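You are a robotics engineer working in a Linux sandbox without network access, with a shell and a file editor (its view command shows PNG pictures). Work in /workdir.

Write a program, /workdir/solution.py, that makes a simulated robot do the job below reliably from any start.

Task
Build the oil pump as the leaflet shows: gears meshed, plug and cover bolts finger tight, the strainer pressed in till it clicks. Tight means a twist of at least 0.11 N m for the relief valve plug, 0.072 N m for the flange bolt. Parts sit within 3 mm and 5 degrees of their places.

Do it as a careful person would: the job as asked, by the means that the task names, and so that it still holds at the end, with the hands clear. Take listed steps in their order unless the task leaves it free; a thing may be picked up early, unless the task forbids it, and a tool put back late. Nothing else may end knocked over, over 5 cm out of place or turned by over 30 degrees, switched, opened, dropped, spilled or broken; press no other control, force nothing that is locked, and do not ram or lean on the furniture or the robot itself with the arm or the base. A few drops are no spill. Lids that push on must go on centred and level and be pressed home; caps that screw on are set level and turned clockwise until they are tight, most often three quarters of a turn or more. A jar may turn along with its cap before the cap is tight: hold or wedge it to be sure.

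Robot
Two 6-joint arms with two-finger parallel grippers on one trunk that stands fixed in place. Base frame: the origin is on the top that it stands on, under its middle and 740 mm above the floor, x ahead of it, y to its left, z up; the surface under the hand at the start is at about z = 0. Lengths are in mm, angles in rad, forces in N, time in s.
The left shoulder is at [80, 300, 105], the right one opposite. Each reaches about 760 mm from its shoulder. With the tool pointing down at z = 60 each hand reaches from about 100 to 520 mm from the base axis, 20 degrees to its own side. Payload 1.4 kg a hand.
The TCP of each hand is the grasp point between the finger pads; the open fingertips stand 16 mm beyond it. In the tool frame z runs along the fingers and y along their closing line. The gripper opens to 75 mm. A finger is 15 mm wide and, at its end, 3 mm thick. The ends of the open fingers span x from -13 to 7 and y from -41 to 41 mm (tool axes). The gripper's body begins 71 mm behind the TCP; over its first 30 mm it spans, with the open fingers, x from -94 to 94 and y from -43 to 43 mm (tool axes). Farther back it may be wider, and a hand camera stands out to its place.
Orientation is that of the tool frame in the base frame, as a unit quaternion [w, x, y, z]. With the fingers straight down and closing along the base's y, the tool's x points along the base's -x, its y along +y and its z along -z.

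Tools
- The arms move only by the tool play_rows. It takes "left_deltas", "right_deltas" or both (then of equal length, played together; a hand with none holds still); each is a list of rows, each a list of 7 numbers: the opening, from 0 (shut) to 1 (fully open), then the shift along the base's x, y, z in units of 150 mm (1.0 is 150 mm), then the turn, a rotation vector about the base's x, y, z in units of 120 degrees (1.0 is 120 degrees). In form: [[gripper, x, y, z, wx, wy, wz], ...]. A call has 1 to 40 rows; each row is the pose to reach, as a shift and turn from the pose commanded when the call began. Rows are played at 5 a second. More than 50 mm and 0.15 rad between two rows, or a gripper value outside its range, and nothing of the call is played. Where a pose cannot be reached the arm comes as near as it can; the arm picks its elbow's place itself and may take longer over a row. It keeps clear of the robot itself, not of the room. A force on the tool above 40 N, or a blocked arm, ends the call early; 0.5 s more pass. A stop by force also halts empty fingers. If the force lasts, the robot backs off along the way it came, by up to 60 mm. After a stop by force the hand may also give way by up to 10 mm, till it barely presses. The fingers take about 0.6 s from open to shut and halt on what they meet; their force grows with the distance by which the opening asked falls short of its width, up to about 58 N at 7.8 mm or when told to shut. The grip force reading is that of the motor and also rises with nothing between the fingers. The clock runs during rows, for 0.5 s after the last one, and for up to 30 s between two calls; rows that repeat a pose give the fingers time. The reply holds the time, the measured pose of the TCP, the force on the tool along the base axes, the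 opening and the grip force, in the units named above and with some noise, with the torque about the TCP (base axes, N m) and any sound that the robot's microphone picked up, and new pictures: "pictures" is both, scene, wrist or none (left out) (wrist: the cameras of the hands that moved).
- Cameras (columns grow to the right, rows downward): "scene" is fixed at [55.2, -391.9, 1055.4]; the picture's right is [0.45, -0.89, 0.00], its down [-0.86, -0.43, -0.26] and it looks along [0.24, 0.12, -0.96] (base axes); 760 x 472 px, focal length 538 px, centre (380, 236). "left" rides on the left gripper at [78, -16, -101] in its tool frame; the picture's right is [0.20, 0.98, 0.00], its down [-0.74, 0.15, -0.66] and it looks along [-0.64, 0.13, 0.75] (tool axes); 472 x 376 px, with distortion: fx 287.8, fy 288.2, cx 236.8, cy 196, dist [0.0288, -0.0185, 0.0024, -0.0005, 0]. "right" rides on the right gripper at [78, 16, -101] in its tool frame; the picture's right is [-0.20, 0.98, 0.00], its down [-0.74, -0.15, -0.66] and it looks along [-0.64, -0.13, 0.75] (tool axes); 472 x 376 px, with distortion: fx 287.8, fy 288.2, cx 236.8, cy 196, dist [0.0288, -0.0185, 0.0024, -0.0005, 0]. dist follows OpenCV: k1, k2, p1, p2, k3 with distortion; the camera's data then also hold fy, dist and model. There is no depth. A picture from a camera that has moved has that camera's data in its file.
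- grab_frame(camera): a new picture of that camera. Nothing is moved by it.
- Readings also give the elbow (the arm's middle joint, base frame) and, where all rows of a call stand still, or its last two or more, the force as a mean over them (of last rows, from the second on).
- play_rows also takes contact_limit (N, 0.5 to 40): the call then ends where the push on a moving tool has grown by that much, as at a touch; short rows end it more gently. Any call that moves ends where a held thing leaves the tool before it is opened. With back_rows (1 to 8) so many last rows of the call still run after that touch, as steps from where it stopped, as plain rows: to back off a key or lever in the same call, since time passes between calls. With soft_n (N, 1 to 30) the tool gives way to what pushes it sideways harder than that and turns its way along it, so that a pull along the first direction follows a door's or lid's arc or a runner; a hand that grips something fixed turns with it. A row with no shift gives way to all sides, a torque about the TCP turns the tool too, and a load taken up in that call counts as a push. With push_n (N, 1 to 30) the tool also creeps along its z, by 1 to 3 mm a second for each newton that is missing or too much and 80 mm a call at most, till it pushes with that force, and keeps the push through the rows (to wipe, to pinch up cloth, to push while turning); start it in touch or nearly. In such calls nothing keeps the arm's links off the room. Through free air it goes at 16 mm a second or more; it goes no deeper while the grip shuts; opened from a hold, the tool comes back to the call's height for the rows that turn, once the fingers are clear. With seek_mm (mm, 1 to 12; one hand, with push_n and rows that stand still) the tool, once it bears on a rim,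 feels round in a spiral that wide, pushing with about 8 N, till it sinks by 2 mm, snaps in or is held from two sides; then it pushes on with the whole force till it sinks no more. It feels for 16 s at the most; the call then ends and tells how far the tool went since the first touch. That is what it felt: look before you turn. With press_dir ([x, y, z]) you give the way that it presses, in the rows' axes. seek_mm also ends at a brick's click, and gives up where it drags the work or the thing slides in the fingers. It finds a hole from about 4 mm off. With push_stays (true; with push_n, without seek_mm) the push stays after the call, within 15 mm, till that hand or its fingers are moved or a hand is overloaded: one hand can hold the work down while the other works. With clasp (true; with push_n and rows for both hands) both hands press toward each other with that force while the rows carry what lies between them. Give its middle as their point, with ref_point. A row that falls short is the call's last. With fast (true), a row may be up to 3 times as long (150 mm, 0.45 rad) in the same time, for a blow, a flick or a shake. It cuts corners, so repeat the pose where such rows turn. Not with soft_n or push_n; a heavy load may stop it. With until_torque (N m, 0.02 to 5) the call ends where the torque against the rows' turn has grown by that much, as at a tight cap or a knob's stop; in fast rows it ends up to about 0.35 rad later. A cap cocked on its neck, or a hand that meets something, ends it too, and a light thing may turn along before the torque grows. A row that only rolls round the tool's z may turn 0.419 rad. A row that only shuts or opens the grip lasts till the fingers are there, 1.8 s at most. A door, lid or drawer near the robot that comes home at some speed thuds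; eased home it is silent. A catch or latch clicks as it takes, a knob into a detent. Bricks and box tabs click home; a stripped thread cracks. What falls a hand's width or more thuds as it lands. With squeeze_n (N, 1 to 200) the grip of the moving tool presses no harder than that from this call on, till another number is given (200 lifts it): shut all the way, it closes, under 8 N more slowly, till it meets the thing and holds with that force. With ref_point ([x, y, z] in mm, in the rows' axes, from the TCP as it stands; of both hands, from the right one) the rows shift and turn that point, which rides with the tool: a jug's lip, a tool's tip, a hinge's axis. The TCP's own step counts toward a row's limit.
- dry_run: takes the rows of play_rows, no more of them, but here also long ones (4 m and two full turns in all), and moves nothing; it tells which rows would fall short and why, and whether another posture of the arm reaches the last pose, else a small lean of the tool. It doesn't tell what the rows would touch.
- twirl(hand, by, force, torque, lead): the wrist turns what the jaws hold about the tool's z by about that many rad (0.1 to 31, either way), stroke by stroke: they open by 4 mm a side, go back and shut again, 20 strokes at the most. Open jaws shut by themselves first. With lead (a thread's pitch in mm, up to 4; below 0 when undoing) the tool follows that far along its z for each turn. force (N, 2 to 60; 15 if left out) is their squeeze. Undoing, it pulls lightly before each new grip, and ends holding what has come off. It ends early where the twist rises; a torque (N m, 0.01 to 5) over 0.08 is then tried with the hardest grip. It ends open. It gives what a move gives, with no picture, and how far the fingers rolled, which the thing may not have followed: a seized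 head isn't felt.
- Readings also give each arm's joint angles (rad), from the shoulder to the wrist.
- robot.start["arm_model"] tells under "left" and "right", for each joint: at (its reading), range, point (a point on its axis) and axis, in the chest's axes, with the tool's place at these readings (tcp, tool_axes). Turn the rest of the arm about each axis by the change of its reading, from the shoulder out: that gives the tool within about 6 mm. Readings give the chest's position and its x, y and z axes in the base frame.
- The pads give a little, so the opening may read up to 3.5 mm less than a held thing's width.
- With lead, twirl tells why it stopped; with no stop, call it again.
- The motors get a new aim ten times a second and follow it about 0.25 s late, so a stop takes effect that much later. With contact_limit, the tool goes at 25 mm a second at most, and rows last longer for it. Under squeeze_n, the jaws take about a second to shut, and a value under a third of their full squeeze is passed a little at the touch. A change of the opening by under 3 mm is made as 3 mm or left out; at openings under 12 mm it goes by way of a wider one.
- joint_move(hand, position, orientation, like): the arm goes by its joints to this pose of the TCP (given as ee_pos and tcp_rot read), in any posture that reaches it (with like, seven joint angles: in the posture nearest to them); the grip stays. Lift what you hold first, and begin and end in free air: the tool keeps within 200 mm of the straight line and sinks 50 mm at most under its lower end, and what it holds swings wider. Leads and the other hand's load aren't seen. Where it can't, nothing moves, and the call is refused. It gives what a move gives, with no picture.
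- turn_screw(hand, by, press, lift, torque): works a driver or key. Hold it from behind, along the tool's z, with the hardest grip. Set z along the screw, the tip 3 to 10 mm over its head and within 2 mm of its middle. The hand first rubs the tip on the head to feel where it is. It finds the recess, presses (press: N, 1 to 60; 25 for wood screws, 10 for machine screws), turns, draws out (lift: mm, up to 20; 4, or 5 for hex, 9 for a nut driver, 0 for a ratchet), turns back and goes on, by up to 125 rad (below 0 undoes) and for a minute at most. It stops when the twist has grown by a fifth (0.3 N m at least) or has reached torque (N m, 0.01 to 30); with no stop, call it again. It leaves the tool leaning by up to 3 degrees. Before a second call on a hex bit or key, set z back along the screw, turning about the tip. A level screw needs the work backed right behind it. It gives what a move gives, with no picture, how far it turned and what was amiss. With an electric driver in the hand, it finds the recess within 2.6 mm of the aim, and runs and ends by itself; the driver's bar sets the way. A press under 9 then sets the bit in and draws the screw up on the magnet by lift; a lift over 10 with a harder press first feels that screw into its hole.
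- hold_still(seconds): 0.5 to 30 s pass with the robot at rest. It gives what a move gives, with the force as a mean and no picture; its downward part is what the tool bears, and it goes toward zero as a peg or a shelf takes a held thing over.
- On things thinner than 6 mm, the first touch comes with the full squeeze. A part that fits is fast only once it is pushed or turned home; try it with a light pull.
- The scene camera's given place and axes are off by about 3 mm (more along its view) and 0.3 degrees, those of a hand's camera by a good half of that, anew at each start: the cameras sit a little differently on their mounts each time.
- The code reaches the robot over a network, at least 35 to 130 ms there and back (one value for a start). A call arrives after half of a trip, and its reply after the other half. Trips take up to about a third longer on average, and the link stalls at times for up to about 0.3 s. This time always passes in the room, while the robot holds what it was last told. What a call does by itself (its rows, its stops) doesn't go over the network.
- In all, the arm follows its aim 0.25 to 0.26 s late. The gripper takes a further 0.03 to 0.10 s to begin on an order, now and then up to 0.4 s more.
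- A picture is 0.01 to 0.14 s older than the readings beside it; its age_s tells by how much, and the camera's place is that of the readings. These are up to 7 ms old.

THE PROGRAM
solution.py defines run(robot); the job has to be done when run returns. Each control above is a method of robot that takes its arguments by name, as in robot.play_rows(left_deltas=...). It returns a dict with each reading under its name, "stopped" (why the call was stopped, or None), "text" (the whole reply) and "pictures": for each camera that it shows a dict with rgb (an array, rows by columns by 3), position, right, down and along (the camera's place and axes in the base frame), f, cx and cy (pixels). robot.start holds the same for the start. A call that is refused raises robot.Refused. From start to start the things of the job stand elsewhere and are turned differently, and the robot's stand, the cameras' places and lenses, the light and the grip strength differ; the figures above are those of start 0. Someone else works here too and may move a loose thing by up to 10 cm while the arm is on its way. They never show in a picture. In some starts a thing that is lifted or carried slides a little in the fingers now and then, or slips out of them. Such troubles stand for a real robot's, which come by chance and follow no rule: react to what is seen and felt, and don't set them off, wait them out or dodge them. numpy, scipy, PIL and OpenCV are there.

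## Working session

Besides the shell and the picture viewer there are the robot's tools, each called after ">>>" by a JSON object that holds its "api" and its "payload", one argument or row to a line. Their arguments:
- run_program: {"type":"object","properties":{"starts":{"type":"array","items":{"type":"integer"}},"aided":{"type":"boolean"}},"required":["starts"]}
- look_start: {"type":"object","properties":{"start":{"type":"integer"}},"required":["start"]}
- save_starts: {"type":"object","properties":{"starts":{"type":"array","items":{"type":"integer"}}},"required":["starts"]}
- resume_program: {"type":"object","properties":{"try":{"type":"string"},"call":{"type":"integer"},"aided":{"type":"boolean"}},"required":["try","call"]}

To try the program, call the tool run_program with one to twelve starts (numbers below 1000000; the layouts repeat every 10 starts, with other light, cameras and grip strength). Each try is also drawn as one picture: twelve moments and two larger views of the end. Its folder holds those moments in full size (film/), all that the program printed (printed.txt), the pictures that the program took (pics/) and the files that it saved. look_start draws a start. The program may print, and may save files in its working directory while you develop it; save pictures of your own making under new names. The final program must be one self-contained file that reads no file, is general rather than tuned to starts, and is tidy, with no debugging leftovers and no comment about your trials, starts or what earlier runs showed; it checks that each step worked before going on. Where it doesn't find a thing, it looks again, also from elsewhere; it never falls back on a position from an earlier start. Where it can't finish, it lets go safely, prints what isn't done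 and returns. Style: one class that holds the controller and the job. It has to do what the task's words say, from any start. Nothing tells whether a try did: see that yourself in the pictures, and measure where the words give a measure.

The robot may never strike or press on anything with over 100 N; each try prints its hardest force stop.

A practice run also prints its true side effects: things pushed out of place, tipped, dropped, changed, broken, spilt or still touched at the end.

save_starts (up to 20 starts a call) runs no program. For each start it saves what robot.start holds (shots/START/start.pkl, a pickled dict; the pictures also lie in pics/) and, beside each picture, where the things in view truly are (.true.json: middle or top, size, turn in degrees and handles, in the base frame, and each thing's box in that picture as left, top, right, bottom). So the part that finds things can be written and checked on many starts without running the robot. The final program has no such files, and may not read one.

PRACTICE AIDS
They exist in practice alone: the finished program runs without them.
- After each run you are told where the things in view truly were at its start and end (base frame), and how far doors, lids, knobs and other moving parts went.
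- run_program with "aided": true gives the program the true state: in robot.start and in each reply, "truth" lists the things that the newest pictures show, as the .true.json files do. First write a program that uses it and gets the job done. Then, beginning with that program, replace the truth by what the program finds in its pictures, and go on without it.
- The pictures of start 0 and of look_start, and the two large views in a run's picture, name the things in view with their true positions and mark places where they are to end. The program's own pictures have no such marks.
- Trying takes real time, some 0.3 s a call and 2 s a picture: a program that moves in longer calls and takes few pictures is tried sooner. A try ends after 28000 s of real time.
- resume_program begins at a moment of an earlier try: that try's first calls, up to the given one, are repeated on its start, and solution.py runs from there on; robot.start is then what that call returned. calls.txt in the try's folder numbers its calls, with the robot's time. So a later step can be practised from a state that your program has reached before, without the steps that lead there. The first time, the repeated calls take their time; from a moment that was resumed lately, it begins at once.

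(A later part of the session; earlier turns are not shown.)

```bash
cd /workdir/dev; sed -n 1,260p m4_job.py
```

```text
# ---------------------------------------------------------------- grips

# For each part: its width in the fingers, how high the fingertips come on it, the turn that leaves it the same,
# the tilts (degrees) at which it rests firmly on a level top, and others at which it may be found.
GRIPS = {"spindle": (12, 33, 0, (0, 90), ()), "drive gear": (40.2, 42, PITCH, (90,), (0, 62, 180)),
         "idler gear": (40.2, 15, PITCH, (0,), (90,)), "plunger": (15.7, 13, 0, (0, 90), ()),
         "spring": (13.7, 15, 0, (0, 90), ()), "plug": (22, 11, np.pi / 3, (0, 90), (70, 180)),
         "dowel": (10, 11, 0, (0, 90), ()), "cover": (28, 10, 2 * np.pi, (0,), ()),
         "bolt": (13, 20.4, np.pi / 3, (74, 104), (0, 180)), "strainer": (57, 58, 0, (71,), (0, 180))}
# The parts whose two ends are alike.
REVERSIBLE = ("spindle", "idler gear", "plunger", "spring", "dowel")
LEANS = rad(np.r_[-150:-50:10, -50:-24:5, -18, -12, -6, 0, 7, 14, 20:51:5, 60:151:10])
TIP, PAD = (2.5, 0, 16), np.array([2.0, 0, 12.5])
HOPELESS = 400


def corners_of(kind):
    return np.concatenate([piece["corners"] for piece in bulk(PARTS[kind])])


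def size_of(kind):
    return np.ptp(corners_of(kind), axis=0).max() / 2


def colour_of(kind):
    return next(piece["colour"] for piece in PARTS[kind] if "colour" in piece)


def grip_axis(kind):
    return np.array([*(BOSS if kind == "cover" else (0, 0)), GRIPS[kind][1]])


def grips_on(kind, turns):
    """Tool poses that hold a part, in its own axes, by lean and turn; the last two leans take it by its ends.

    Also gives for each lean the width held, and how ill it suits the work on the pump.
    """
    tall, tips = corners_of(kind)[:, 2].max(), np.array([(FRONT, 16), *FINGER[:2, 1::-1]]) - PAD[::2]
    lifts = np.minimum((np.c_[np.sin(LEANS), np.cos(LEANS)] @ tips.T).max(1), 5.8)
    grips = np.r_[flat(0, 0, GRIPS[kind][1] + lifts) @ heading(0, LEANS), pose([0, 0, tall / 2], np.outer([1, -1], [np.pi / 2, 0, 0]))]
    faults = np.interp(np.degrees(LEANS), [-56, -50, -15, 0, 40, 50, 60, 61], [HOPELESS, 70, 8, 0, 10, 30, 70, HOPELESS])
    return (flat(*grip_axis(kind)[:2], 0, turns) @ (grips @ pose(-PAD))[:, None],
            np.r_[[GRIPS[kind][0]] * len(LEANS), tall, tall][:, None], np.r_[faults, [HOPELESS] * 2][:, None])


def other_end(kind):
    """The turn that puts a part's top where its foot was."""
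    return pose([0, 0, corners_of(kind)[:, 2].max() + corners_of(kind)[:, 2].min()], [np.pi, 0, 0])


def resting(kind, tilt):
    """The pose of a part that rests, tilted so far, with its middle over the origin."""
    turn = pose(turn=[0, rad(tilt), 0]) @ flat(0, 0, 0, GRIPS[kind][2] / 2 if tilt % 180 else 0)
    corners = carry(turn, corners_of(kind))
    return pose(-np.r_[(corners.min(0) + corners.max(0))[:2] / 2, corners[:, 2].min()]) @ turn


# ---------------------------------------------------------------- the job

ROW_UNITS = np.array([150, 150, 150] + [rad(120)] * 3)
ROCKING = np.array([-0.016, -0.024, -0.008])
CONVINCING = 0.5
# How far a thing may be from where it is thought: before calibration, standing on the bench, just after a look.
UNSURE, ON_BENCH, STEADY = [30, 30, 15, 0.06, 0.06, 0.2], [15, 15, 3, 0.013, 0.013, 0.3], [1.5, 1.5, 0.8, 0.005, 0.005, 0.02]
# The same for a part: firm in the fingers, straight or aslant, after it has slid in them, and in its hole.
HELD, HELD_ASLANT = [1.0, 0.6, 0.25, 0.008, 0.02, 0.05], [0.3, 0.6, 0.6, 0.008, 0.02, 0.05]
SLID, SOCKETED = [1.5, 0.6, 1.0, 0.015, 0.1, 0.05], [0.3, 0.3, 0.2, 0.003, 0.003, 1]
# Rounds of views over the bench: the hand's distance from the base, its height, its lean and its bearings.
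ROUNDS = [(240, 190, 14, (-14, 14, 42)), (310, 190, 20, (-20, 10, 40, 62)), (150, 160, 0, (60, 30))]
# The part of the bench that is searched, and the heights of the tops on which a fallen part can lie.
AREA, TOPS = ((40, 770), (-620, 240)), (0, 8, BLOCK_TOP, FLOOR, DECK, DECK + LID)
# The leaflet's steps: the part, its axis on the pump, and the height of its foot at the hole's mouth, when let go and at home.
STEPS = ([("spindle", IDLER_AXIS, FLOOR, 37, 28), ("drive gear", DRIVE_AXIS, FLOOR, 33, 18), ("idler gear", IDLER_AXIS, DECK, 60, FLOOR),
          ("plunger", TOWER, DECK, 62, 15), ("spring", TOWER, DECK, 60, 37), ("plug", TOWER, DECK, DECK, 64)]
         + [("dowel", at, DECK, 64, 60) for at in DOWEL_HOLES] + [("cover", (0, 0), DECK + 8, DECK, DECK)]
         + [("bolt", at, DECK + LID, DECK, 64) for at in BOLT_HOLES] + [("strainer", BOSS, DECK + BOSS_TOP, 86, 84)])
# For each thread: its pitch, and the twist above friction (N m) that it is brought to.
THREADS = {"plug": (1.5, 0.25), "bolt": (1.25, 0.33)}
# Where a part is aimed beside its hole, one try after the other.
FEELING = [(0, 0), (0, 0), (-1.5, 0), (1.5, 0), (0, 1.3), (0, -1.3), (-3, 0), (3, 0)]


def need(condition, trouble):
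    if not condition:
        raise RuntimeError(trouble)


class PumpBuilder:
    """Moves the right arm, keeps track of every thing and works through the leaflet.

    A stand is whatever carries parts: the pump, a block, the hand, or the spot under a loose part.
    Each part notes the stand that it is on (None if it is lost) and its pose there.
    """

    def __init__(self, robot):
        self.robot, self.state = robot, robot.start
        self.chain = chain_of(robot.start, "right")
        self.hub = self.chain["points"][0, :2]
        self.body = shape(MAST + [prism(disc(66, *self.hub * [1, side], 16), 0, 165) for side in (1, -1)])
        picture = robot.start["pictures"]["right"]
        self.mount = inv(self.reading()) @ frame(picture["position"], [picture[k] for k in ("right", "down", "along")])
        self.offsets, self.bench, self.white, self.view = np.zeros(6), 0.0, None, None
        self.aim, self.doubt, self.opening, self.clicked = self.angles(), 0.5, 75.0, False
        self.stands, self.shunned = {}, []
        self.parts = [{"kind": kind, "on": block, "at": pose(place), "hole": [(block, pose(place))]}
                      for block in STOCK for kind, place, _ in STOCK[block]]
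        self.parts += [{"kind": kind, "on": kind, "at": pose(), "hole": []} for kind in ("idler gear", "cover")]

    # ------------------------------------------------------------ where the arm is and can be

    def reading(self):
        return pose(self.state["right_ee_pos"], Rotation.from_quat(np.roll(self.state["right_tcp_rot"], -1)).as_rotvec())

    def angles(self):
        return inverse(self.chain, self.reading(), np.array(self.state["right_joint angles"])[JOINTS])[0]

    def width(self):
        return self.state["right_gripper_width"]

    def tool_at(self, angles):
        """Where the tool truly is at these joint readings."""
        return forward(self.chain, angles + self.offsets)[0]

    def tool(self):
        return self.tool_at(self.angles())

    def bearing(self, where):
        return np.arctan2(where[..., 1, 3] - self.hub[1], where[..., 0, 3] - self.hub[0])

    def solve(self, goals):
        """Joint readings for true tool pose(s), and by how much they miss."""
        seed = np.tile(self.chain["at"] * [0, 1, 1, 1, 1, 0], goals.shape[:-2] + (1,))
        seed[..., 0] = self.bearing(goals)
        return inverse(self.chain, goals, seed, self.offsets)

    def gaps(self, centres, radii):
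        """How far balls stay from the bench, the robot's own body and every known thing."""
        gaps = np.minimum(centres[..., 2] - radii - self.bench, clearance(centres, radii, self.body))
        for stand, where in self.stands.items():
            if self.pieces(stand):
                wary = 8 if stand == "leaflet" else 0
                gaps = np.minimum(gaps, clearance(carry(inv(where), centres), radii + wary, shape(bulk(self.pieces(stand)))))
        return gaps

    def room(self, angles, widths, load=True):
        """How far the hand, its load and the forearm stay from everything at these joint readings, with a margin sideways."""
        tools, _, joints = forward(self.chain, angles + self.offsets)
        spread = np.broadcast_to(widths, angles.shape[:-1])[..., None, None] * HAND[:, 4:] * tools[..., None, :3, 1]
        forearm = joints[..., 2:3, :] + np.array([[0.5], [0.75], [1.0]]) * (joints[..., 3:4, :] - joints[..., 2:3, :])
        held = np.concatenate([np.zeros((0, 3))] + [piece["corners"][::3] for piece in bulk(self.pieces("hand")) if load])
        centres = np.concatenate([carry(tools, HAND[:, :3]) + spread, forearm, joints[..., 4:, :], carry(tools, held)], -2)
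        return self.gaps(centres + [0, 0, 2], np.r_[HAND[:, 3], [50] * 5, np.zeros(len(held))] + 2).min(-1)

    def strain(self, goals, widths, above, margin=1):
        """How awkward each tool pose is, together with the pose some way above it; those that led to trouble count more."""
        widths, total = np.broadcast_to(widths, goals.shape[:-2]), 12 * abs(goals[..., 2, 1])
        for tool in self.shunned:
            total += 16 * np.exp(-((difference(goals, tool) / [70, 70, 70, 0.5, 0.5, 0.5]) ** 2).sum(-1))
        total[(goals[..., 2, 2] > -0.5) | (widths > 75)] = HOPELESS
        for poses in (goals, pose([0, 0, above]) @ goals):
            left = total < HOPELESS
            if left.any():
                angles, miss = self.solve(poses[left])
                spare = np.minimum(angles - self.chain["low"], self.chain["high"] - angles).min(1)
                total[left] += (40 * miss + 150 * np.maximum(0.1 - spare, 0) + 1.2 * abs(angles[:, 5])
                                + 7 * np.maximum(0.9 - angles[:, 2], 0))
                angles, left = angles[total[left] < HOPELESS], total < HOPELESS
                room = self.room(angles, widths[left], False)
                total[left] += 25 * np.maximum(-room - 1.5, 0) + np.maximum(margin - room, 0)
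        return np.minimum(total, HOPELESS)

    # ------------------------------------------------------------ moving

    def play(self, path, opening=None, look=False, **limits):
        """Runs through joint readings, five a second. Tells whether nothing stopped it."""
        self.opening = self.opening if opening is None else float(np.clip(opening, 0, 75))
        path = np.r_[path, [path[-1]] * 2] if look else path
        for first in range(0, len(path), 40):
            some = path[first:first + 40]
            steps = difference(forward(self.chain, some)[0], forward(self.chain, self.aim)[0]) / ROW_UNITS
            pictures = "wrist" if look and first + 40 >= len(path) else "none"
            self.state = self.robot.play_rows(right_deltas=[[self.opening / 75] + row for row in steps.tolist()],
                                              pictures=pictures, **limits)
            self.aim = some[-1]
            self.clicked |= "snap" in str(self.state.get("heard"))
            stopped = self.state["stopped"] or "out of reach" in self.state["text"]
            if stopped:
                self.aim, self.doubt = self.angles(), 0.9
                break
        if look:
            self.take_in((self.state["pictures"] or self.robot.grab_frame(camera="right")["pictures"])["right"])
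        for part in self.parts:
            if part["on"] == "hand" and (self.width() < 0.6 * part["width"] or "left the tool" in str(stopped)):
                self.lose(part)
        return not stopped

    def grip(self, opening, **options):
        self.play(self.aim[None], opening, **options)

    def pace(self, way, stride=44):
        """Rows that go smoothly through closely spaced joint readings."""
        tools = forward(self.chain, way)[0]
        steps = difference(tools[1:], tools[:-1])
        ticks = np.r_[0, np.cumsum(np.max([norm(steps[:, :3], axis=1) / stride, norm(steps[:, 3:], axis=1) / 0.13,
                                           abs(np.diff(way, axis=0)).max(1) / 0.16], axis=0))]
        at = ticks[-1] * (1 - np.cos(np.linspace(0, np.pi, 3 + int(ticks[-1] * np.pi / 2))[1:])) / 2
        return np.stack([np.interp(at, ticks, joint) for joint in way.T], 1)

    def lifted(self, angles, lifts):
        """Joint readings with the tool so much higher; it leans if it has to."""
        goals = flat(0, 0, lifts) @ self.tool_at(angles)
        return inverse(self.chain, goals, angles, self.offsets, LEVER * [1, 1, 1, 0.2, 0.2, 0.2])[0]

    def travel(self, goal, opening=None, **options):
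        """Moves to a tool pose, no higher over whatever is in the way than it has to."""
        change, width = self.solve(goal)[0] - self.aim, max(self.opening, opening or 0)
        count = 5 + int(norm(difference(goal, self.tool_at(self.aim)) * LEVER) / 18)
        even, lifts, best = np.linspace(0, 1, count), np.r_[0:60:10, 60:181:15], np.inf
        for swing in (even, even ** 3, 1 - (1 - even) ** 3):
            level = self.aim + np.c_[swing, np.tile(even[:, None], 5)] * change
            room = self.room(self.lifted(level, lifts[:, None]), width)
            heights = lifts[(lifts[:, None] + 8 * np.maximum(16 - room, 0) + 30 * np.maximum(-room, 0)).argmin(0)]
            along = np.r_[0, np.cumsum(norm(np.diff(self.tool_at(level)[:, :3, 3], axis=0), axis=1))]
            heights = (heights - 0.6 * abs(along - along[:, None])).max(1)
            heights = np.minimum(np.maximum.accumulate(heights), np.maximum.accumulate(heights[::-1])[::-1])
            legs = np.linspace(0, 1, 5)[:-1]
            way = self.lifted(np.r_[[level[0]] * 4, level, [level[-1]] * 4], np.r_[legs * heights[0], heights, legs[::-1] * heights[-1]])
            cost = heights.max() + 10 * np.maximum(12 - self.room(way[4:-4], width), 0).sum()
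            if cost < best - 20:
                best, path = cost, way
            if best < 100:
                break
        arrived = self.play(self.pace(path, 30 if self.pieces("hand") else 44), opening, **options)
        need(arrived or (opening == 75 and not self.state["stopped"]), "the hand met something")

    def line(self, goal, step):
        """Tool poses on the straight way to a goal."""
        start = self.tool_at(self.aim)
        change = difference(goal, start)
        shares = np.linspace(0, 1, 2 + int(norm(change * LEVER) / step))[1:, None]
        return pose(start[:3, 3] + shares * change[:3], shares * change[3:]) @ pose(-start[:3, 3]) @ start

    def steer(self, goals, pivot, rocking, **options):
        """Follows tool poses while rocking about a point on the tool, which keeps the joints from sticking."""
        sizes = np.broadcast_to(rocking, len(goals)) * (-1) ** np.arange(len(goals))
        turns = np.outer(sizes, carry(flat(0, 0, 0, self.bearing(goals[0])), [ROCKING])[0])
        points = carry(goals, [pivot])[:, 0]
        return self.play(self.solve(pose(points, turns) @ pose(-points) @ goals)[0], **options)

    def glide(self, goals, pivot=TIP, **options):
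        """Follows tool poses through free air, comes to rest at the last and learns how far the arm trails."""
        rocking = np.r_[np.full(len(goals), 0.7), np.linspace(1.5, 0, 9)]
        need(self.steer(np.r_[goals, [goals[-1]] * 9], pivot, rocking, **options), "the hand met something")
        if self.bears():
            need(self.tool()[2, 3] < goals[-1, 2, 3] + 4, "the hand rests on something")
        else:
            self.aim = self.aim + self.doubt * (self.angles() - self.aim)
            self.doubt = max(0.2, self.doubt / 2)
```

```bash
cd /workdir/dev; sed -n 261,480p m4_job.py
```

```text
    def bears(self):
        return self.state["right_force"][2] > 13

    def settle(self, goal, within=np.inf, pivot=TIP, step=5, **options):
        """Goes straight to a pose, again and again while the tool rests too far from it."""
        for again in range(6):
            self.glide(self.line(goal, step), pivot, **options)
            if norm(difference(self.tool(), goal)[:3]) < within * (1 + again / 8) or self.bears():
                break

    def rise(self, height, step=7, rocking=0, **options):
        return self.steer(self.line(pose([0, 0, height]) @ self.tool_at(self.aim), step), TIP, rocking, **options)

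    def park_left(self):
        """Draws the idle hand back beside its own base."""
        base = chain_of(self.robot.start, "left")["points"][0]
        shift = (base + [150, 90, 0] - self.state["left_ee_pos"]) * [1, 1, 0]
        rows = [[1.0, *(shift * share / 150).tolist(), 0.0, 0.0, 0.0] for share in np.linspace(0, 1, 13)[1:]]
        self.state = self.robot.play_rows(left_deltas=rows, pictures="none")

    # ------------------------------------------------------------ seeing

    def take_in(self, picture):
        self.view = develop(picture, self.white)
        self.white = self.view["white"]
        self.view.update(angles=self.angles(), width=self.width())

    def camera(self, view):
        return self.tool_at(view["angles"]) @ self.mount

    def part(self, kind):
        return next(part for part in self.parts if part["kind"] == kind)

    def where(self, part):
        return (self.tool() if part["on"] == "hand" else self.stands[part["on"]]) @ part["at"]

    def pieces(self, stand, but=None):
        """A stand with the parts that it carries."""
        parts = [part for part in self.parts if part["on"] == stand]
        own = list(STANDS.get(stand, []))
        if stand == "pump":
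            own += SEAM if any(part["kind"] == "cover" for part in parts) else OPEN_DECK
        return own + [piece for part in parts if part is not but for piece in moved(PARTS[part["kind"]], part["at"])]

    def screens(self, view, but=None):
        """What may hide things in a view: the gripper, its load and the known stands."""
        hand, back = gripper(view["width"]) + (self.pieces("hand") if but != "hand" else []), inv(self.camera(view))
        return [(shape(bulk(hand)), inv(self.mount))] + [(shape(bulk(self.pieces(stand))), back @ where)
                                                        for stand, where in self.stands.items() if stand != but and self.pieces(stand)]

    def match(self, view, stand, guess, slack, spread, but=None):
        """The pose of a stand in one view, sought `slack` mm around a guess, and how well it shows."""
        doubtful = bulk(moved(PARTS[but["kind"]], but["at"])) if but else []
        model, screens, camera = shape(self.pieces(stand, but) + doubtful), self.screens(view, stand), self.camera(view)
        prior = start = inv(camera) @ guess
        size = max(norm(model["points"][:, :2], axis=1).max(), 2 * slack)
        while slack > 1:
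            steps, pixels = np.linspace(-slack, slack, 9), slack / 4 * view["focal"][0] / norm(prior[:3, 3])
            poses = start @ flat(*grid(steps, steps, steps[1::3] / 2, steps[1:-1] / size).T)
            start = poses[rate(view, model, start, poses, screens, max(0.6 * pixels, 0.8)).argmax()]
            slack /= 4
        fit, share, count = refine(view, model, start, screens, prior, spread)
        return camera @ fit, share * min(1, count / (60 if stand in STANDS else 30))

    def see(self, stand, slack=0, but=None):
        """Brings a stand's pose up to date from the newest picture. Tells whether it shows there."""
        guess, spread = self.stands[stand], ON_BENCH if slack else STEADY
        best = least = 0.4 if stand == "pump" else CONVINCING
        guess = flat(*guess[:3, 3], yaw_of(guess)) if slack else guess
        for reach in (slack, 16) if slack else (1.5, 5):
            where, share = self.match(self.view, stand, guess, reach, spread, but)
            if stand in PARTS:
                # A small thing's size tells little of its distance: go also by the top that it lies on and by its last place.
                ray = where[:3, 3] - self.camera(self.view)[:3, 3]
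                trust, by_size = np.array([2, 2, 2] if slack < 10 else [15, 15, 2]) ** -2.0, (GRIPS[stand][0] / 2 + size_of(stand)) / 0.3
                where[:3, 3] -= ray * ((where - guess)[:3, 3] * trust @ ray) / (ray * trust @ ray + by_size ** 2)
                share += 0.2 * stands_out(self.view, shape(self.pieces(stand)), inv(self.camera(self.view)) @ where, colour_of(stand))
            if share > best:
                best, self.stands[stand] = share, where
            self.note("see", stand, share, difference(where, guess))
            if best > 0.62:
                break
        return best > least

    def see_part(self, part, spread, shifts=((0, 0, 0, 0, 0, 0),), least=0.0):
        """Fits one part's pose on its stand, from the likeliest of some shifts about the point where it is gripped.

        Tells how well it shows; the pose is kept only if that is above `least`.
        """
        view, stand, middle = self.view, part["on"], pose(grip_axis(part["kind"]))
        base = inv(self.mount) if stand == "hand" else inv(self.camera(view)) @ self.stands[stand]
        others = bulk(self.pieces(stand, part))
        screens = self.screens(view, stand) + ([(shape(others), base)] if others else [])
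        model, prior = shape(moved(PARTS[part["kind"]], inv(middle))), base @ part["at"] @ middle
        poses = prior @ nudge(shifts)
        start = poses[(rate(view, model, prior, poses, screens) - 0.004 * norm(np.array(shifts)[:, :3], axis=1)).argmax()]
        fit, share, count = refine(view, model, start, screens, prior, spread, (3, 2, 1.5, 1.5))
        share = share * min(1, count / 20) + (0 if stand == "hand" else 0.2 * max(stands_out(view, model, fit, colour_of(part["kind"])), 0))
        if share > least:
            part["at"] = inv(base) @ fit @ inv(middle)
        self.note("part", part["kind"], share, twist(inv(prior) @ fit), count)
        return share

    def note(self, *what):
        pass

    def look_at(self, place, spot=(10, 0, 75), away=None):
        """Takes a picture with a place at some spot before the fingers, if so told from another side than `away`."""
        rolls, leans = grid(rad([0, -35, 35, -70, 70]), rad([-10, 0, 10, 20, 30, 40, 50])).T
        yaws = self.bearing(pose(place)) + rolls
        goals = pose(place) @ heading(yaws, leans) @ pose(-np.array(spot))
        sights = (goals @ self.mount)[:, None, :3, 3] - place
        blocked = (self.gaps(place + sights / norm(sights, axis=-1, keepdims=True) * np.arange(36, 150, 8)[:, None], 4) < 0).any(1)
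        costs = self.strain(goals, 75, 5, 20) + 8 * abs(leans) + 25 * blocked
        costs += 0 if away is None else 20 * (abs(wrap(yaws - away)) < 0.9)
        self.travel(goals[costs.argmin()], 75, look=True)
        return yaws[costs.argmin()]

    def look_around(self, radius, height, lean, bearings):
        views = []
        for bearing in rad(bearings):
            place = self.hub + radius * np.array([np.cos(bearing), np.sin(bearing)])
            self.travel(pose([*place, height]) @ heading(bearing, rad(lean)), 75, look=True)
            views.append(self.view)
        return views

    def glances(self, centre, count=18):
        """Yields views of the bench, each of the spots least seen so far that lie nearest to a place."""
        spots = grid(*[np.arange(*span, 20) for span in AREA], [self.bench + 8])
        apart = norm(spots[:, None, :2] - spots[:, :2], axis=-1)
        wanted = ((40 + norm(spots[:, :2] - centre[:2], axis=1)) ** -3 * (abs(norm(spots[:, :2] - self.hub, axis=1) - 410) < 310)
                  * (self.gaps(spots + [0, 0, 75], 0) > 0))
        away = None
        for _ in range(count):
            target = ((apart < 70) @ wanted).argmax()
            away = self.look_at(spots[target], (-25, 0, 140), away)
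            yield self.view
            points = carry(inv(self.camera(self.view)), spots)
            seen = in_picture(self.view, project(self.view, points), 15) & (points[:, 2] > 0) & (norm(points, axis=1) < 380)
            for model, where in self.screens(self.view):
                seen &= ~hidden(points, model, where, 3)
            wanted *= np.where(seen, 0.03, np.where(apart[target] < 70, 0.4, 1))

    # ------------------------------------------------------------ getting to know the bench

    def find(self, stand, views, centre=(380, -180), reach=420, spread=ON_BENCH):
        """Seeks an upright stand anywhere in some views. Tells whether it is now known."""
        self.stands.pop(stand, None)
        for view in views:
            view["camera"] = pose([0, 0, -self.bench]) @ self.camera(view)
            view["free"] = unhidden(view, self.screens(view))
        model = shape(self.pieces(stand))
        size = norm(model["points"][:, :2], axis=1).max()
        cell = 1.5 if size < 30 else 2.5
        turns = np.arange(0, PITCH if stand == "idler gear" else 2 * np.pi, max(1.3 * cell / size, 0.04))
        best = CONVINCING
        for _, guess in sweep(views, model, centre, reach, cell, turns):
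            guess = pose([0, 0, self.bench]) @ guess
            seen = [len(showing(v, model, inv(self.camera(v)) @ guess, self.screens(v, stand))[0])
                    / norm((inv(self.camera(v)) @ guess)[:3, 3]) for v in views]
            where, share = self.match(views[np.argmax(seen)], stand, guess, 6, spread)
            if share > best:
                best, self.stands[stand] = share, where
        self.note("found", stand, best, self.stands.get(stand, pose())[:3, 3])
        return best > CONVINCING

    def seek(self, stand, centre=(380, -180)):
        """Looks all over the bench for a stand whose place is not known."""
        need(any(self.find(stand, [view]) for view in self.glances(centre)), f"the {stand} is not to be seen")

    def fit_mount(self, views):
        """Finds the camera's true place from the outline of the open fingers."""
        model, given, places = shape(gripper(views[0]["width"])), inv(self.mount), []
        poses = given @ pose(grid(*[np.arange(-9, 9.1, 1.5)] * 3))
        start = poses[sum(rate(view, model, given, poses, []) for view in views[:3]).argmax()]
        for view in views:
            places.append(inv(refine(view, model, start, [], given, [5, 5, 5, 1e-5, 1e-5, 1e-5])[0])[:3, 3])
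        self.mount[:3, 3] = np.median(places, axis=0)

    def fit_joints(self, view, sightings):
        """Adds the pump in a view to the sightings, and finds the joints' offsets from all of them."""
        def misses(x):
            pumps = forward(self.chain, angles + np.r_[0, x[:5]])[0] @ self.mount @ seen @ pose([0, 0, DECK])
            return np.r_[(difference(pumps, flat(*x[5:]) @ pose([0, 0, DECK])) * LEVER).ravel(), x[:5] / 0.04, x[7] / 8]

        pump = self.stands["pump"]
        where, share = self.match(view, "pump", pump, 24, UNSURE)
        if share > 0.7 and len(showing(view, shape(OPEN_DECK), inv(self.camera(view)) @ where, self.screens(view, "pump"))[0]) > 130:
            sightings.append((view["angles"], inv(self.camera(view)) @ where))
            angles, seen = map(np.array, zip(*sightings))
            x = least_squares(misses, np.r_[self.offsets[1:], pump[:3, 3], yaw_of(pump)], loss="soft_l1", x_scale="jac").x
            self.offsets, self.bench, self.stands["pump"] = np.r_[0, x[:5]], x[7], flat(*x[5:])

    def survey(self):
        """Calibrates the camera and the joints on the pump, and finds everything else."""
        views, sightings = self.look_around(*ROUNDS[0]), []
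        self.fit_mount(views)
        more = (view for way in ROUNDS[1:] for view in self.look_around(*way))
        need(any(self.find("pump", [view], spread=UNSURE) for view in itertools.chain(views[::-1], more)), "the pump is not to be seen")
        pump = self.stands["pump"]
        for roll, lean in ((0, 25), (50, 25), (70, 0), (0, 5), (-70, 0), (-50, 25)):
            yaw = self.bearing(pump) + rad(roll)
            self.travel(flat(*pump[:2, 3], 130, yaw) @ pose([25, 0, 0]) @ heading(0, rad(lean)), look=True)
            self.fit_joints(self.view, sightings)
        views += self.look_around(*ROUNDS[1]) + self.look_around(*ROUNDS[2])
        for view in views:
            self.fit_joints(view, sightings)
        self.note("calibrated", len(sightings), np.degrees(self.offsets[1:]), self.bench, self.mount[:3, 3])
        need(len(sightings) > 3, "the pump does not show well enough")
        for stand in ("bolt block", "parts block", "leaflet", "cover", "idler gear"):
            self.find(stand, views)
```

```bash
cd /workdir/dev; cat m5_run.py
```

```text
    # ------------------------------------------------------------ finding a lost part

    def lose(self, part):
        """Notes that a part is not where it was thought to be."""
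        part.update(on=None, at=self.where(part))
        need(False, f"the {part['kind']} is lost")

    def clues(self, kind):
        """For each pixel of the newest view, what is known left out: its likeness to a part's colour, and its edges."""
        view, back = self.view, inv(self.camera(self.view))
        known = [(shape(bulk(PARTS[part["kind"]])), back @ self.where(part)) for part in self.parts
                 if part["on"] in self.stands and (part["kind"] != "cover" or colour_of(kind) == GREY)]
        known += [(shape(LEAFLET), back @ self.stands["leaflet"])] if "leaflet" in self.stands else []
        free = unhidden(view, known + self.screens(view)[:1])[..., None]
        likes = [likeness(view["colours"], colour) for colour in (colour_of(kind), BENCH, WOOD, BLUE)]
        edges = cv2.GaussianBlur(free * np.dstack([view["field"], norm(view["field"], axis=-1)]), (0, 0), 2)
        return np.dstack([free * (likes[0] / (sum(likes) + 0.02))[..., None], edges])

    def likely_spots(self, kind, clues, centre, reach):
        """Points on level tops near a place, over which the newest view shows a part's colour and edges of all directions."""
        def middles():
            return spots[:, :3] + spots[:, 3:] * [0, 0, 1]

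        def mean_clues(around):
            return read(clues, project(self.view, carry(back, middles()[:, None] + level(around, 0)))).mean(1)

        back, half, size = inv(self.camera(self.view)), min(GRIPS[kind][0] / 2, 12), size_of(kind)
        spots = grid(*[np.arange(*span, 4) for span in AREA], np.array(TOPS) + self.bench, [half, GRIPS[kind][1]])
        spots = spots[norm(spots[:, :2] - centre[:2], axis=1) < reach]
        points = carry(back, middles())
        spots = spots[in_picture(self.view, project(self.view, points)) & (points[:, 2] > 0) & (norm(points, axis=1) < 450)]
        spots = spots[mean_clues([(0, 0)])[:, 0] > 0.4]
        spots = spots[(self.gaps(spots[:, :3] + [0, 0, 9], 0) > 4) & (self.gaps(spots[:, :3] - [0, 0, 4.5], 0) < 0)]
        for model, where in self.screens(self.view):
            spots = spots[~hidden(carry(back, middles()), model, where, 0)]
        edges = mean_clues(np.concatenate([disc(share * size, corners=20) for share in (0.4, 0.7, 1)]))
        scores = mean_clues(disc(0.6 * half, corners=8))[:, 0] * (edges[:, 3] - norm(edges[:, 1:3], axis=1))
        scores, chosen = scores / (1 + norm(spots[:, :2] - centre[:2], axis=1) / 400), []
        while len(chosen) < 16 and scores.max(initial=0) > 0.01:
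            chosen.append(spots[scores.argmax(), :3])
            scores[norm(spots[:, :3] - chosen[-1], axis=1) < size] = 0
        return chosen

    def spy(self, part, centre, reach, doubted):
        """Seeks a part in the newest view, in every way in which it can rest. Returns the best (score, stand, rest)."""
        kind, view, back = part["kind"], self.view, inv(self.camera(self.view))
        clues, model, size, period = self.clues(kind), shape(PARTS[kind]), size_of(kind), GRIPS[kind][2]
        inside = np.concatenate([0.7 * corners[::4] + 0.3 * corners.mean(0) for corners in model["solids"]])
        steps, guesses = np.linspace(-1, 1, 11) * (0.7 * size + 2), []
        spots = [spot for spot in self.likely_spots(kind, clues, centre, reach) if all(norm(spot - at) > size for at in doubted)]
        for tilt in GRIPS[kind][3] + GRIPS[kind][4]:
            rest = resting(kind, tilt)
            for spot, yaw in itertools.product(spots, np.arange(0, 2 * np.pi if tilt % 180 else period or 0.1, 0.21)):
                stands = flat(*(spot + grid(steps, steps, [0])).T, yaw)
                poses, middle = back @ stands @ rest, back @ flat(*spot, yaw) @ rest
                blur = round(max(0.5 * (steps[1] - steps[0]) * view["focal"][0] / norm(middle[:3, 3]), 1))
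                scores = (rate(view, model, middle, poses, [], blur) * np.sqrt(blur)
                          + 0.5 * read(clues[..., :1], project(view, carry(poses, inside))).mean((1, 2)))
                guesses.append((scores.max(), stands[scores.argmax()], rest))
        found, fell = [(0.0, None, None)], part["at"]
        for _, stand, rest in sorted(guesses, key=lambda guess: -guess[0])[:16]:
            part.update(on=kind, at=rest)
            stand, share = self.match(view, kind, stand, steps[1] - steps[0] + 1, [5, 5, size / 12, size / 600, size / 600, 0.3])
            where = back @ stand @ rest
            shown, whole = (len(showing(view, model, where, screens)[0]) for screens in (self.screens(view, kind), []))
            plain = np.sqrt(in_picture(view, project(view, carry(where, inside))).mean() * shown / (whole + 1))
            found.append((plain * (share + 0.4 * stands_out(view, model, where, colour_of(kind))), stand, rest))
        part.update(on=None, at=fell)
        return max(found, key=lambda one: one[0])

    def see_tilt(self, part):
        """Measures the tilt of a large part that has come to rest with one side on something."""
        if size_of(part["kind"]) > 25:
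            shifts, tilts = np.arange(-4, 4.1, 2), rad(np.arange(-20, 21, 4))
            level = self.see_part(part, [3, 3, 3, 0.004, 0.004, 0.1], least=2)
            self.see_part(part, [3, 3, 3, 0.1, 0.1, 0.1], grid(shifts, shifts, shifts, tilts, tilts, [0]), level + 0.08)

    def hunt(self, part, seat):
        """Looks for a lost part: in the holes that it was over, then ever farther from where it was last."""
        kind, last, fell, doubted = part["kind"], part["at"], part["at"][:3, 3], []
        self.stands.pop(kind, None)
        for stand, at in [("pump", seat)] + part["hole"]:
            if norm((self.stands[stand] @ at)[:2, 3] - fell[:2]) < 20:
                part.update(on=stand, at=at)
                self.look_at(carry(self.where(part), [grip_axis(kind)])[0], away=yaw_of(self.tool()) + np.pi)
                if self.in_hole(part):
                    return
                part.update(on=None, at=last)
        for count, _ in enumerate(self.glances(fell)):
            first, stand, rest = self.spy(part, fell, np.inf, doubted)
            self.note("spied", count, first, stand is not None and np.r_[stand[:3, 3], np.degrees([yaw_of(stand), tilt_of(rest)])])
            if first > 0.62 - 0.01 * count:
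                place = stand[:3, 3]
                self.look_at(place + [0, 0, 10])
                score, stand, rest = self.spy(part, place, 30, [])
                self.note("closer", score, stand is not None and np.r_[stand[:3, 3], np.degrees([yaw_of(stand), tilt_of(rest)])])
                if score > CONVINCING and score + first / 2 > 0.98 - 0.015 * count:
                    self.stands[kind] = flat(*stand[:3, 3], yaw_of(stand))
                    part.update(on=kind, at=rest)
                    return self.see_tilt(part)
                doubted.append(place)
        need(False, f"the {kind} is not to be found")

    # ------------------------------------------------------------ taking a part

    def turns_of(self, part):
        """The turns about its axis by which a part can be gripped; a loose hexagon turns itself in the fingers."""
        period = GRIPS[part["kind"]][2]
        fixed = period == PITCH or (period == np.pi / 3 and part["on"] != part["kind"])
        return np.arange(0, 2 * np.pi - 0.01, period if fixed else rad(15))

    def free_spot(self):
        """The spot of the bench, within easy reach, that has most room round it."""
        radii, bearings = grid([270, 310, 350], rad(np.arange(-30, 71, 8))).T
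        spots = np.c_[self.hub + radii[:, None] * np.c_[np.cos(bearings), np.sin(bearings)], np.full(len(radii), self.bench)]
        around = spots[:, None] + level(np.r_[disc(45, corners=8), disc(95, corners=12), [(0, 0)]], 15)
        return spots[(self.gaps(around, 0) * np.r_[[3] * 8, [1] * 12, 9]).sum(1).argmax()]

    def plan_grip(self, part, seat):
        """The best grip on a part, its width, and where the part has to be set down on its way, if anywhere."""
        def any_turn(costs):
            return costs if kind == "cover" else costs.min(-1, keepdims=True)

        kind, station = part["kind"], None
        grips, widths, faults = grips_on(kind, self.turns_of(part))
        ends = [part["at"]] + ([part["at"] @ other_end(kind)] if part["on"] == kind and kind in REVERSIBLE else [])
        here = self.strain((self.stands[part["on"]] @ ends)[:, None, None] @ grips, widths + 12, 25) + 10 * (abs(grips[..., 2, 1]) > 0.9)
        there = faults + any_turn(self.strain(self.stands["pump"] @ seat @ grips, widths + 6, 22))
        costs = here + there
        if part["on"] == kind and costs.min() > 18:
            # Let go at a tilt near one of its firm rests, a part comes to rest there.
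            rests = GRIPS[kind][3]
            tilts = rests + ((6,) if rests[0] == 0 else ()) + ((110,) if rests[-1] else ())
            spot = self.free_spot()
            stations = np.array([flat(*spot, self.bearing(pose(spot)) + rad([0, 90, 180, 270])) @ resting(kind, tilt) for tilt in tilts])
            falls = abs(np.subtract.outer(tilts, rests)).argmin(1)
            stops = any_turn(self.strain(stations[:, :, None, None] @ grips, widths + 10, 15))
            onward = there
            for _ in range(3):
                detours = 12 + stops + (stops + onward).min((2, 3), keepdims=True)[falls]
                onward = np.minimum(there, detours.min((0, 1)))
            costs = here + onward
        end, lean, turn = np.unravel_index(costs.argmin(), costs.shape)
        if costs[end, lean, turn] < (here + there)[end, lean, turn]:
            station = stations.reshape(-1, 4, 4)[detours[:, :, lean, turn % detours.shape[3]].argmin()]
        self.note("grip", kind, np.degrees(np.r_[LEANS, 9, 9][lean]), end, turn, costs.min(), here[end, lean, turn], station is not None and np.degrees(tilt_of(station)))
        need(costs.min() < HOPELESS, f"the {kind} is out of reach")
        part["at"], grip = ends[end], grips[lean, turn]
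        if part["on"] == kind:
            tips = carry(self.where(part) @ grip, [(FRONT, 0, 16), *np.insert(FINGER[:3, 1::-1], 1, 0, axis=1)])
            grip = inv(self.where(part)) @ pose([0, 0, np.clip(self.stands[kind][2, 3] + 0.8 - tips[:, 2].min(), 0, 2)]) @ self.where(part) @ grip
        return grip, widths[lean, 0], station

    def see_source(self, part, slack):
        """Measures a part that is to be taken. Tells whether its stand is where it was, and whether the part shows on it."""
        there, period = self.see(part["on"], slack), GRIPS[part["kind"]][2]
        if there and part["on"] in STOCK:
            turns = grid([0], [0], [0], [0], [0], np.linspace(-period / 2, period / 2, 13))
            return True, self.see_part(part, SOCKETED, turns, 0.3 if period else 2) > 0.3
        return there, there

    def see_neighbours(self, stand):
        """Measures the large things close to a loose part, which the fingers have to pass."""
        for other in ("pump", *STOCK):
            if stand in PARTS and other in self.stands and norm((self.stands[other] - self.stands[stand])[:2, 3]) < 160:
                self.see(other, 5)

    def come_over(self, part, seat):
        """Brings the open hand above a part, following its stand if that has been moved."""
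        stand = part["on"]
        for _ in range(4):
            if stand not in self.stands:
                self.seek(stand)
            self.look_at(carry(self.where(part), [grip_axis(part["kind"])])[0])
            there, shows = self.see_source(part, 12)
            if shows:
                return self.see_neighbours(stand)
            self.note("MOVED", stand, there)
            if there or stand == part["kind"]:
                self.lose(part)
            need(stand != "pump", "the pump is not to be seen")
            before = self.stands[stand][:2, 3]
            if not self.find(stand, [self.view], before, 130):
                self.seek(stand, before)
        need(False, f"the {stand} does not show well enough")

    def take(self, part, seat):
        """Picks a part up. Returns where it has to be set down to be gripped anew, if anywhere."""
        kind, stand = part["kind"], part["on"]
        self.come_over(part, seat)
        grip, width, station = self.plan_grip(part, seat)
        tall = carry(self.where(part), corners_of(kind))[:, 2].max() - carry(self.where(part) @ grip, [TIP])[0, 2]
        above = pose([0, 0, tall + 7])
        self.travel(above @ self.where(part) @ grip, width + (18 if abs(grip[2, 1]) > 0.9 else 12))
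        self.settle(above @ self.where(part) @ grip, look=True)
        need(self.see_source(part, 4)[0], f"the {stand} has moved")
        if norm(difference(above @ self.where(part) @ grip, self.tool())[:2]) > 3:
            self.settle(above @ self.where(part) @ grip, 2.5)
        self.settle(self.where(part) @ grip, 1.3)
        self.grip(0, look=True)
        self.see(stand)
        self.note("shut", self.width(), self.state["right_finger_force"], twist(inv(self.where(part) @ grip) @ self.tool()))
        need(-4.5 < self.width() - width < (3 if stand == kind else 1) and not self.state["stopped"],
             f"the fingers did not shut on the {kind}")
        sunk = max({"pump": DECK + LID, kind: 0}.get(stand, BLOCK_TOP) - part["at"][2, 3], 0)
        at = inv(self.tool()) @ self.where(part)
        if kind != "cover":
            period = PITCH if "gear" in kind else 1e-3
            at = at @ flat(0, 0, 0, period * np.round(np.arctan2(-at[1, 0], at[1, 1]) / period))
        part.update(on="hand", at=at, width=self.width(), shows=0.0)
        self.doubt = 0.5
        self.rise(sunk + 6, 3, 0.7)
        self.rise(14, look=True)
        self.see_held(part)
        return station

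    def see_held(self, part):
        """Measures how a part sits in the fingers; it may have slid in them."""
        before, near = part["at"], np.linspace(-2.1, 2.1, 7) if not part["shows"] else [-0.7, 0, 0.7]
        share = self.see_part(part, HELD if tilt_of(before) > rad(147) else HELD_ASLANT, grid(near, near, [0], [0], [0], [0]))
        if share < max(0.55, 0.8 * part["shows"]):
            swing = inv(before)[:3, 1]
            slides = [np.r_[inv(before)[:3, :3] @ [x, 0, z], angle * swing]
                      for x, z, angle in grid(np.arange(-4, 4.1), [-2, 0, 2, 4, 6], rad(np.arange(-24, 25, 3)))]
            fitted, part["at"] = part["at"], before
            better = self.see_part(part, SLID, slides, share + 0.08)
            if better <= share + 0.08:
                part["at"] = fitted
            self.note("SLID?", share, better)
            share = max(share, better)
        part["shows"] = max(share, (part["shows"] + share) / 2)

    def let_go(self, part, stand, rest):
        opening = self.width() + 9.5
        part.update(on=stand, at=rest)
        self.grip(opening)
        self.doubt = 0.5
        self.rise(32, look=True)

    def set_down(self, part, station=None):
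        """Lays the held part on the bench, in a given pose or else as it is held."""
        kind = part["kind"]
        if station is None:
            turn = pose(-self.where(part)[:3, 3]) @ self.where(part)
            station = pose(self.free_spot() - [0, 0, carry(turn, corners_of(kind))[:, 2].min()]) @ turn
        station = self.handiest(part, station)
        self.travel(pose([0, 0, 14]) @ station @ inv(part["at"]), look=True)
        self.see_held(part)
        self.settle(pose([0, 0, 8]) @ station @ inv(part["at"]), 2.5)
        self.rise(-10, 1.5, 0.3)
        self.let_go(part, None, station)

    # ------------------------------------------------------------ fitting a part

    def seat_for(self, kind, axis, height):
        """The pose of a part in its hole. The idler is turned to mesh with the drive gear; the last parts go by the cover."""
        if kind in ("bolt", "strainer"):
            return self.part("cover")["at"] @ flat(*axis, height - DECK)
        return flat(*axis, height, PITCH / 2 - yaw_of(self.part("drive gear")["at"]) if kind == "idler gear" else 0)

    def handiest(self, part, goal):
        """Of the turns in which the held part fits a place, the one that suits the arm best."""
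        goals = goal @ flat(0, 0, 0, np.arange(0, 2 * np.pi - 0.01, GRIPS[part["kind"]][2] if "gear" in part["kind"] or part["kind"] == "cover" else rad(15)))
        return goals[self.strain(goals @ inv(part["at"]), self.width() + 7, 18).argmin()]

    def over(self, part, seat, height):
        """The tool's pose with the held part some way above a seat."""
        return self.stands["pump"] @ seat @ pose([0, 0, height]) @ inv(part["at"])

    def off(self, part, seat):
        return twist(inv(self.stands["pump"] @ seat) @ self.where(part))

    def hover(self, part, seat):
        for _ in range(3):
            self.settle(self.over(part, seat, 3.5), pivot=part["at"][:3, 3], look=True)
            need(self.see("pump", 3), "the pump is not to be seen")
            self.see_held(part)
            self.note("hover", self.off(part, seat))
            if norm(self.off(part, seat)[:2]) < 1.3:
                break

    def sink(self, part, seat, depth):
        """Rocks the held part down into its hole. Tells how deep it went."""
        line = self.line(self.over(part, seat, -depth), 1.0)
        self.steer(np.r_[line, [line[-1]] * 3], part["at"][:3, 3], np.r_[np.ones(len(line)), 0.7, 0.4, 0], look=True)
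        self.see("pump")
        self.note("sunk", depth, self.off(part, seat), self.state["right_force"])
        return -self.off(part, seat)[2]

    def insert(self, part, seat, depth):
        """Carries the held part to the pump and leads it from the hole's mouth down to a seat. Returns the mouth."""
        kind = part["kind"]
        seat = inv(self.stands["pump"]) @ self.handiest(part, self.stands["pump"] @ seat) @ pose([0, 0, depth])
        self.travel(self.over(part, seat, max(DECK - seat[2, 3], 0) + 14), look=True)
        need(self.see("pump", 8), "the pump is not to be seen")
        self.see_held(part)
        for aside in FEELING:
            self.hover(part, seat)
            aim = seat @ pose([*aside, 0])
            if (depth < 9 or self.sink(part, aim, 6) > 3) and self.sink(part, aim, depth + 2.5 * (kind in THREADS)) > depth - 3:
                return seat
        need(False, f"the {kind} does not go in")

    def press_home(self, part, seat, depth):
        """Pushes the held part on till it clicks."""
        for beyond in (7, 11, 15, 19):
            if not self.clicked:
                self.sink(part, seat, depth + beyond)
        self.steer(self.line(self.over(part, seat, -depth - 1), 2), TIP, 0)

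    def shows_colour(self, part, points):
        """The share of some points on the pump that show a part's hue."""
        colours = read(self.view["colours"], project(self.view, carry(inv(self.camera(self.view)) @ self.stands["pump"], points)))
        along = colours @ colour_of(part["kind"]) / norm(colour_of(part["kind"]))
        return np.mean(along > np.maximum(0.85 * norm(colours, axis=1), 0.27))

    def in_tower(self, part):
        """Looks straight down the tower's bore. Tells whether the part is what shows there."""
        tower = self.stands["pump"] @ pose([*TOWER, DECK + 175])
        goals = pose(tower[:3, 3]) @ heading(self.bearing(tower) + rad(np.arange(-90, 91, 30)), -0.35) @ pose(-self.mount[:3, 3])
        self.travel(goals[self.strain(goals, 75, 5).argmin()], 75, look=True)
        bore = np.concatenate([disc(radius, *TOWER, 12) for radius in (2, 4, 5.5, 7)])
        share = self.see("pump", 8, part) and self.shows_colour(part, level(bore, DECK - 10))
        self.note("bore", share)
        return share > 0.2

    def in_hole(self, part):
        """Tells whether a part is in the hole where it is thought to be, and measures how deep."""
        kind, rest, near = part["kind"], part["at"], [-0.7, 0, 0.7]
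        if not self.see(part["on"], 5, part):
            return False
        if part["on"] == "pump" and kind in ("plunger", "spring"):
            sight = inv(self.stands["pump"]) @ self.camera(self.view)[:, 3] - [*TOWER, DECK, 1]
            self.note("proud", self.shows_colour(part, [(*TOWER, z) for z in range(82, 88)]), sight[:3])
            if norm(sight[:2]) < 0.6 * sight[2] or self.shows_colour(part, [(*TOWER, z) for z in range(82, 88)]) < 0.7:
                return self.in_tower(part)
            part["at"] = flat(*TOWER, 58)
        reach = min(GRIPS[kind][2] / 2, 0.06 if kind == "cover" else 1)
        turns = np.linspace(-reach, reach, 13 if reach else 1)
        for heights, spread, least in (([0], 1.5, 0.5), (np.arange(0, 30, 1.0), 10, 0.45)):
            share = self.see_part(part, [0.6, 0.6, spread, 0.005, 0.005, 0.01 + reach], grid(near, near, heights, [0], [0], turns), least)
            self.note("seated", share, twist(inv(rest) @ part["at"]))
            if share > least:
                return True
        return False
```

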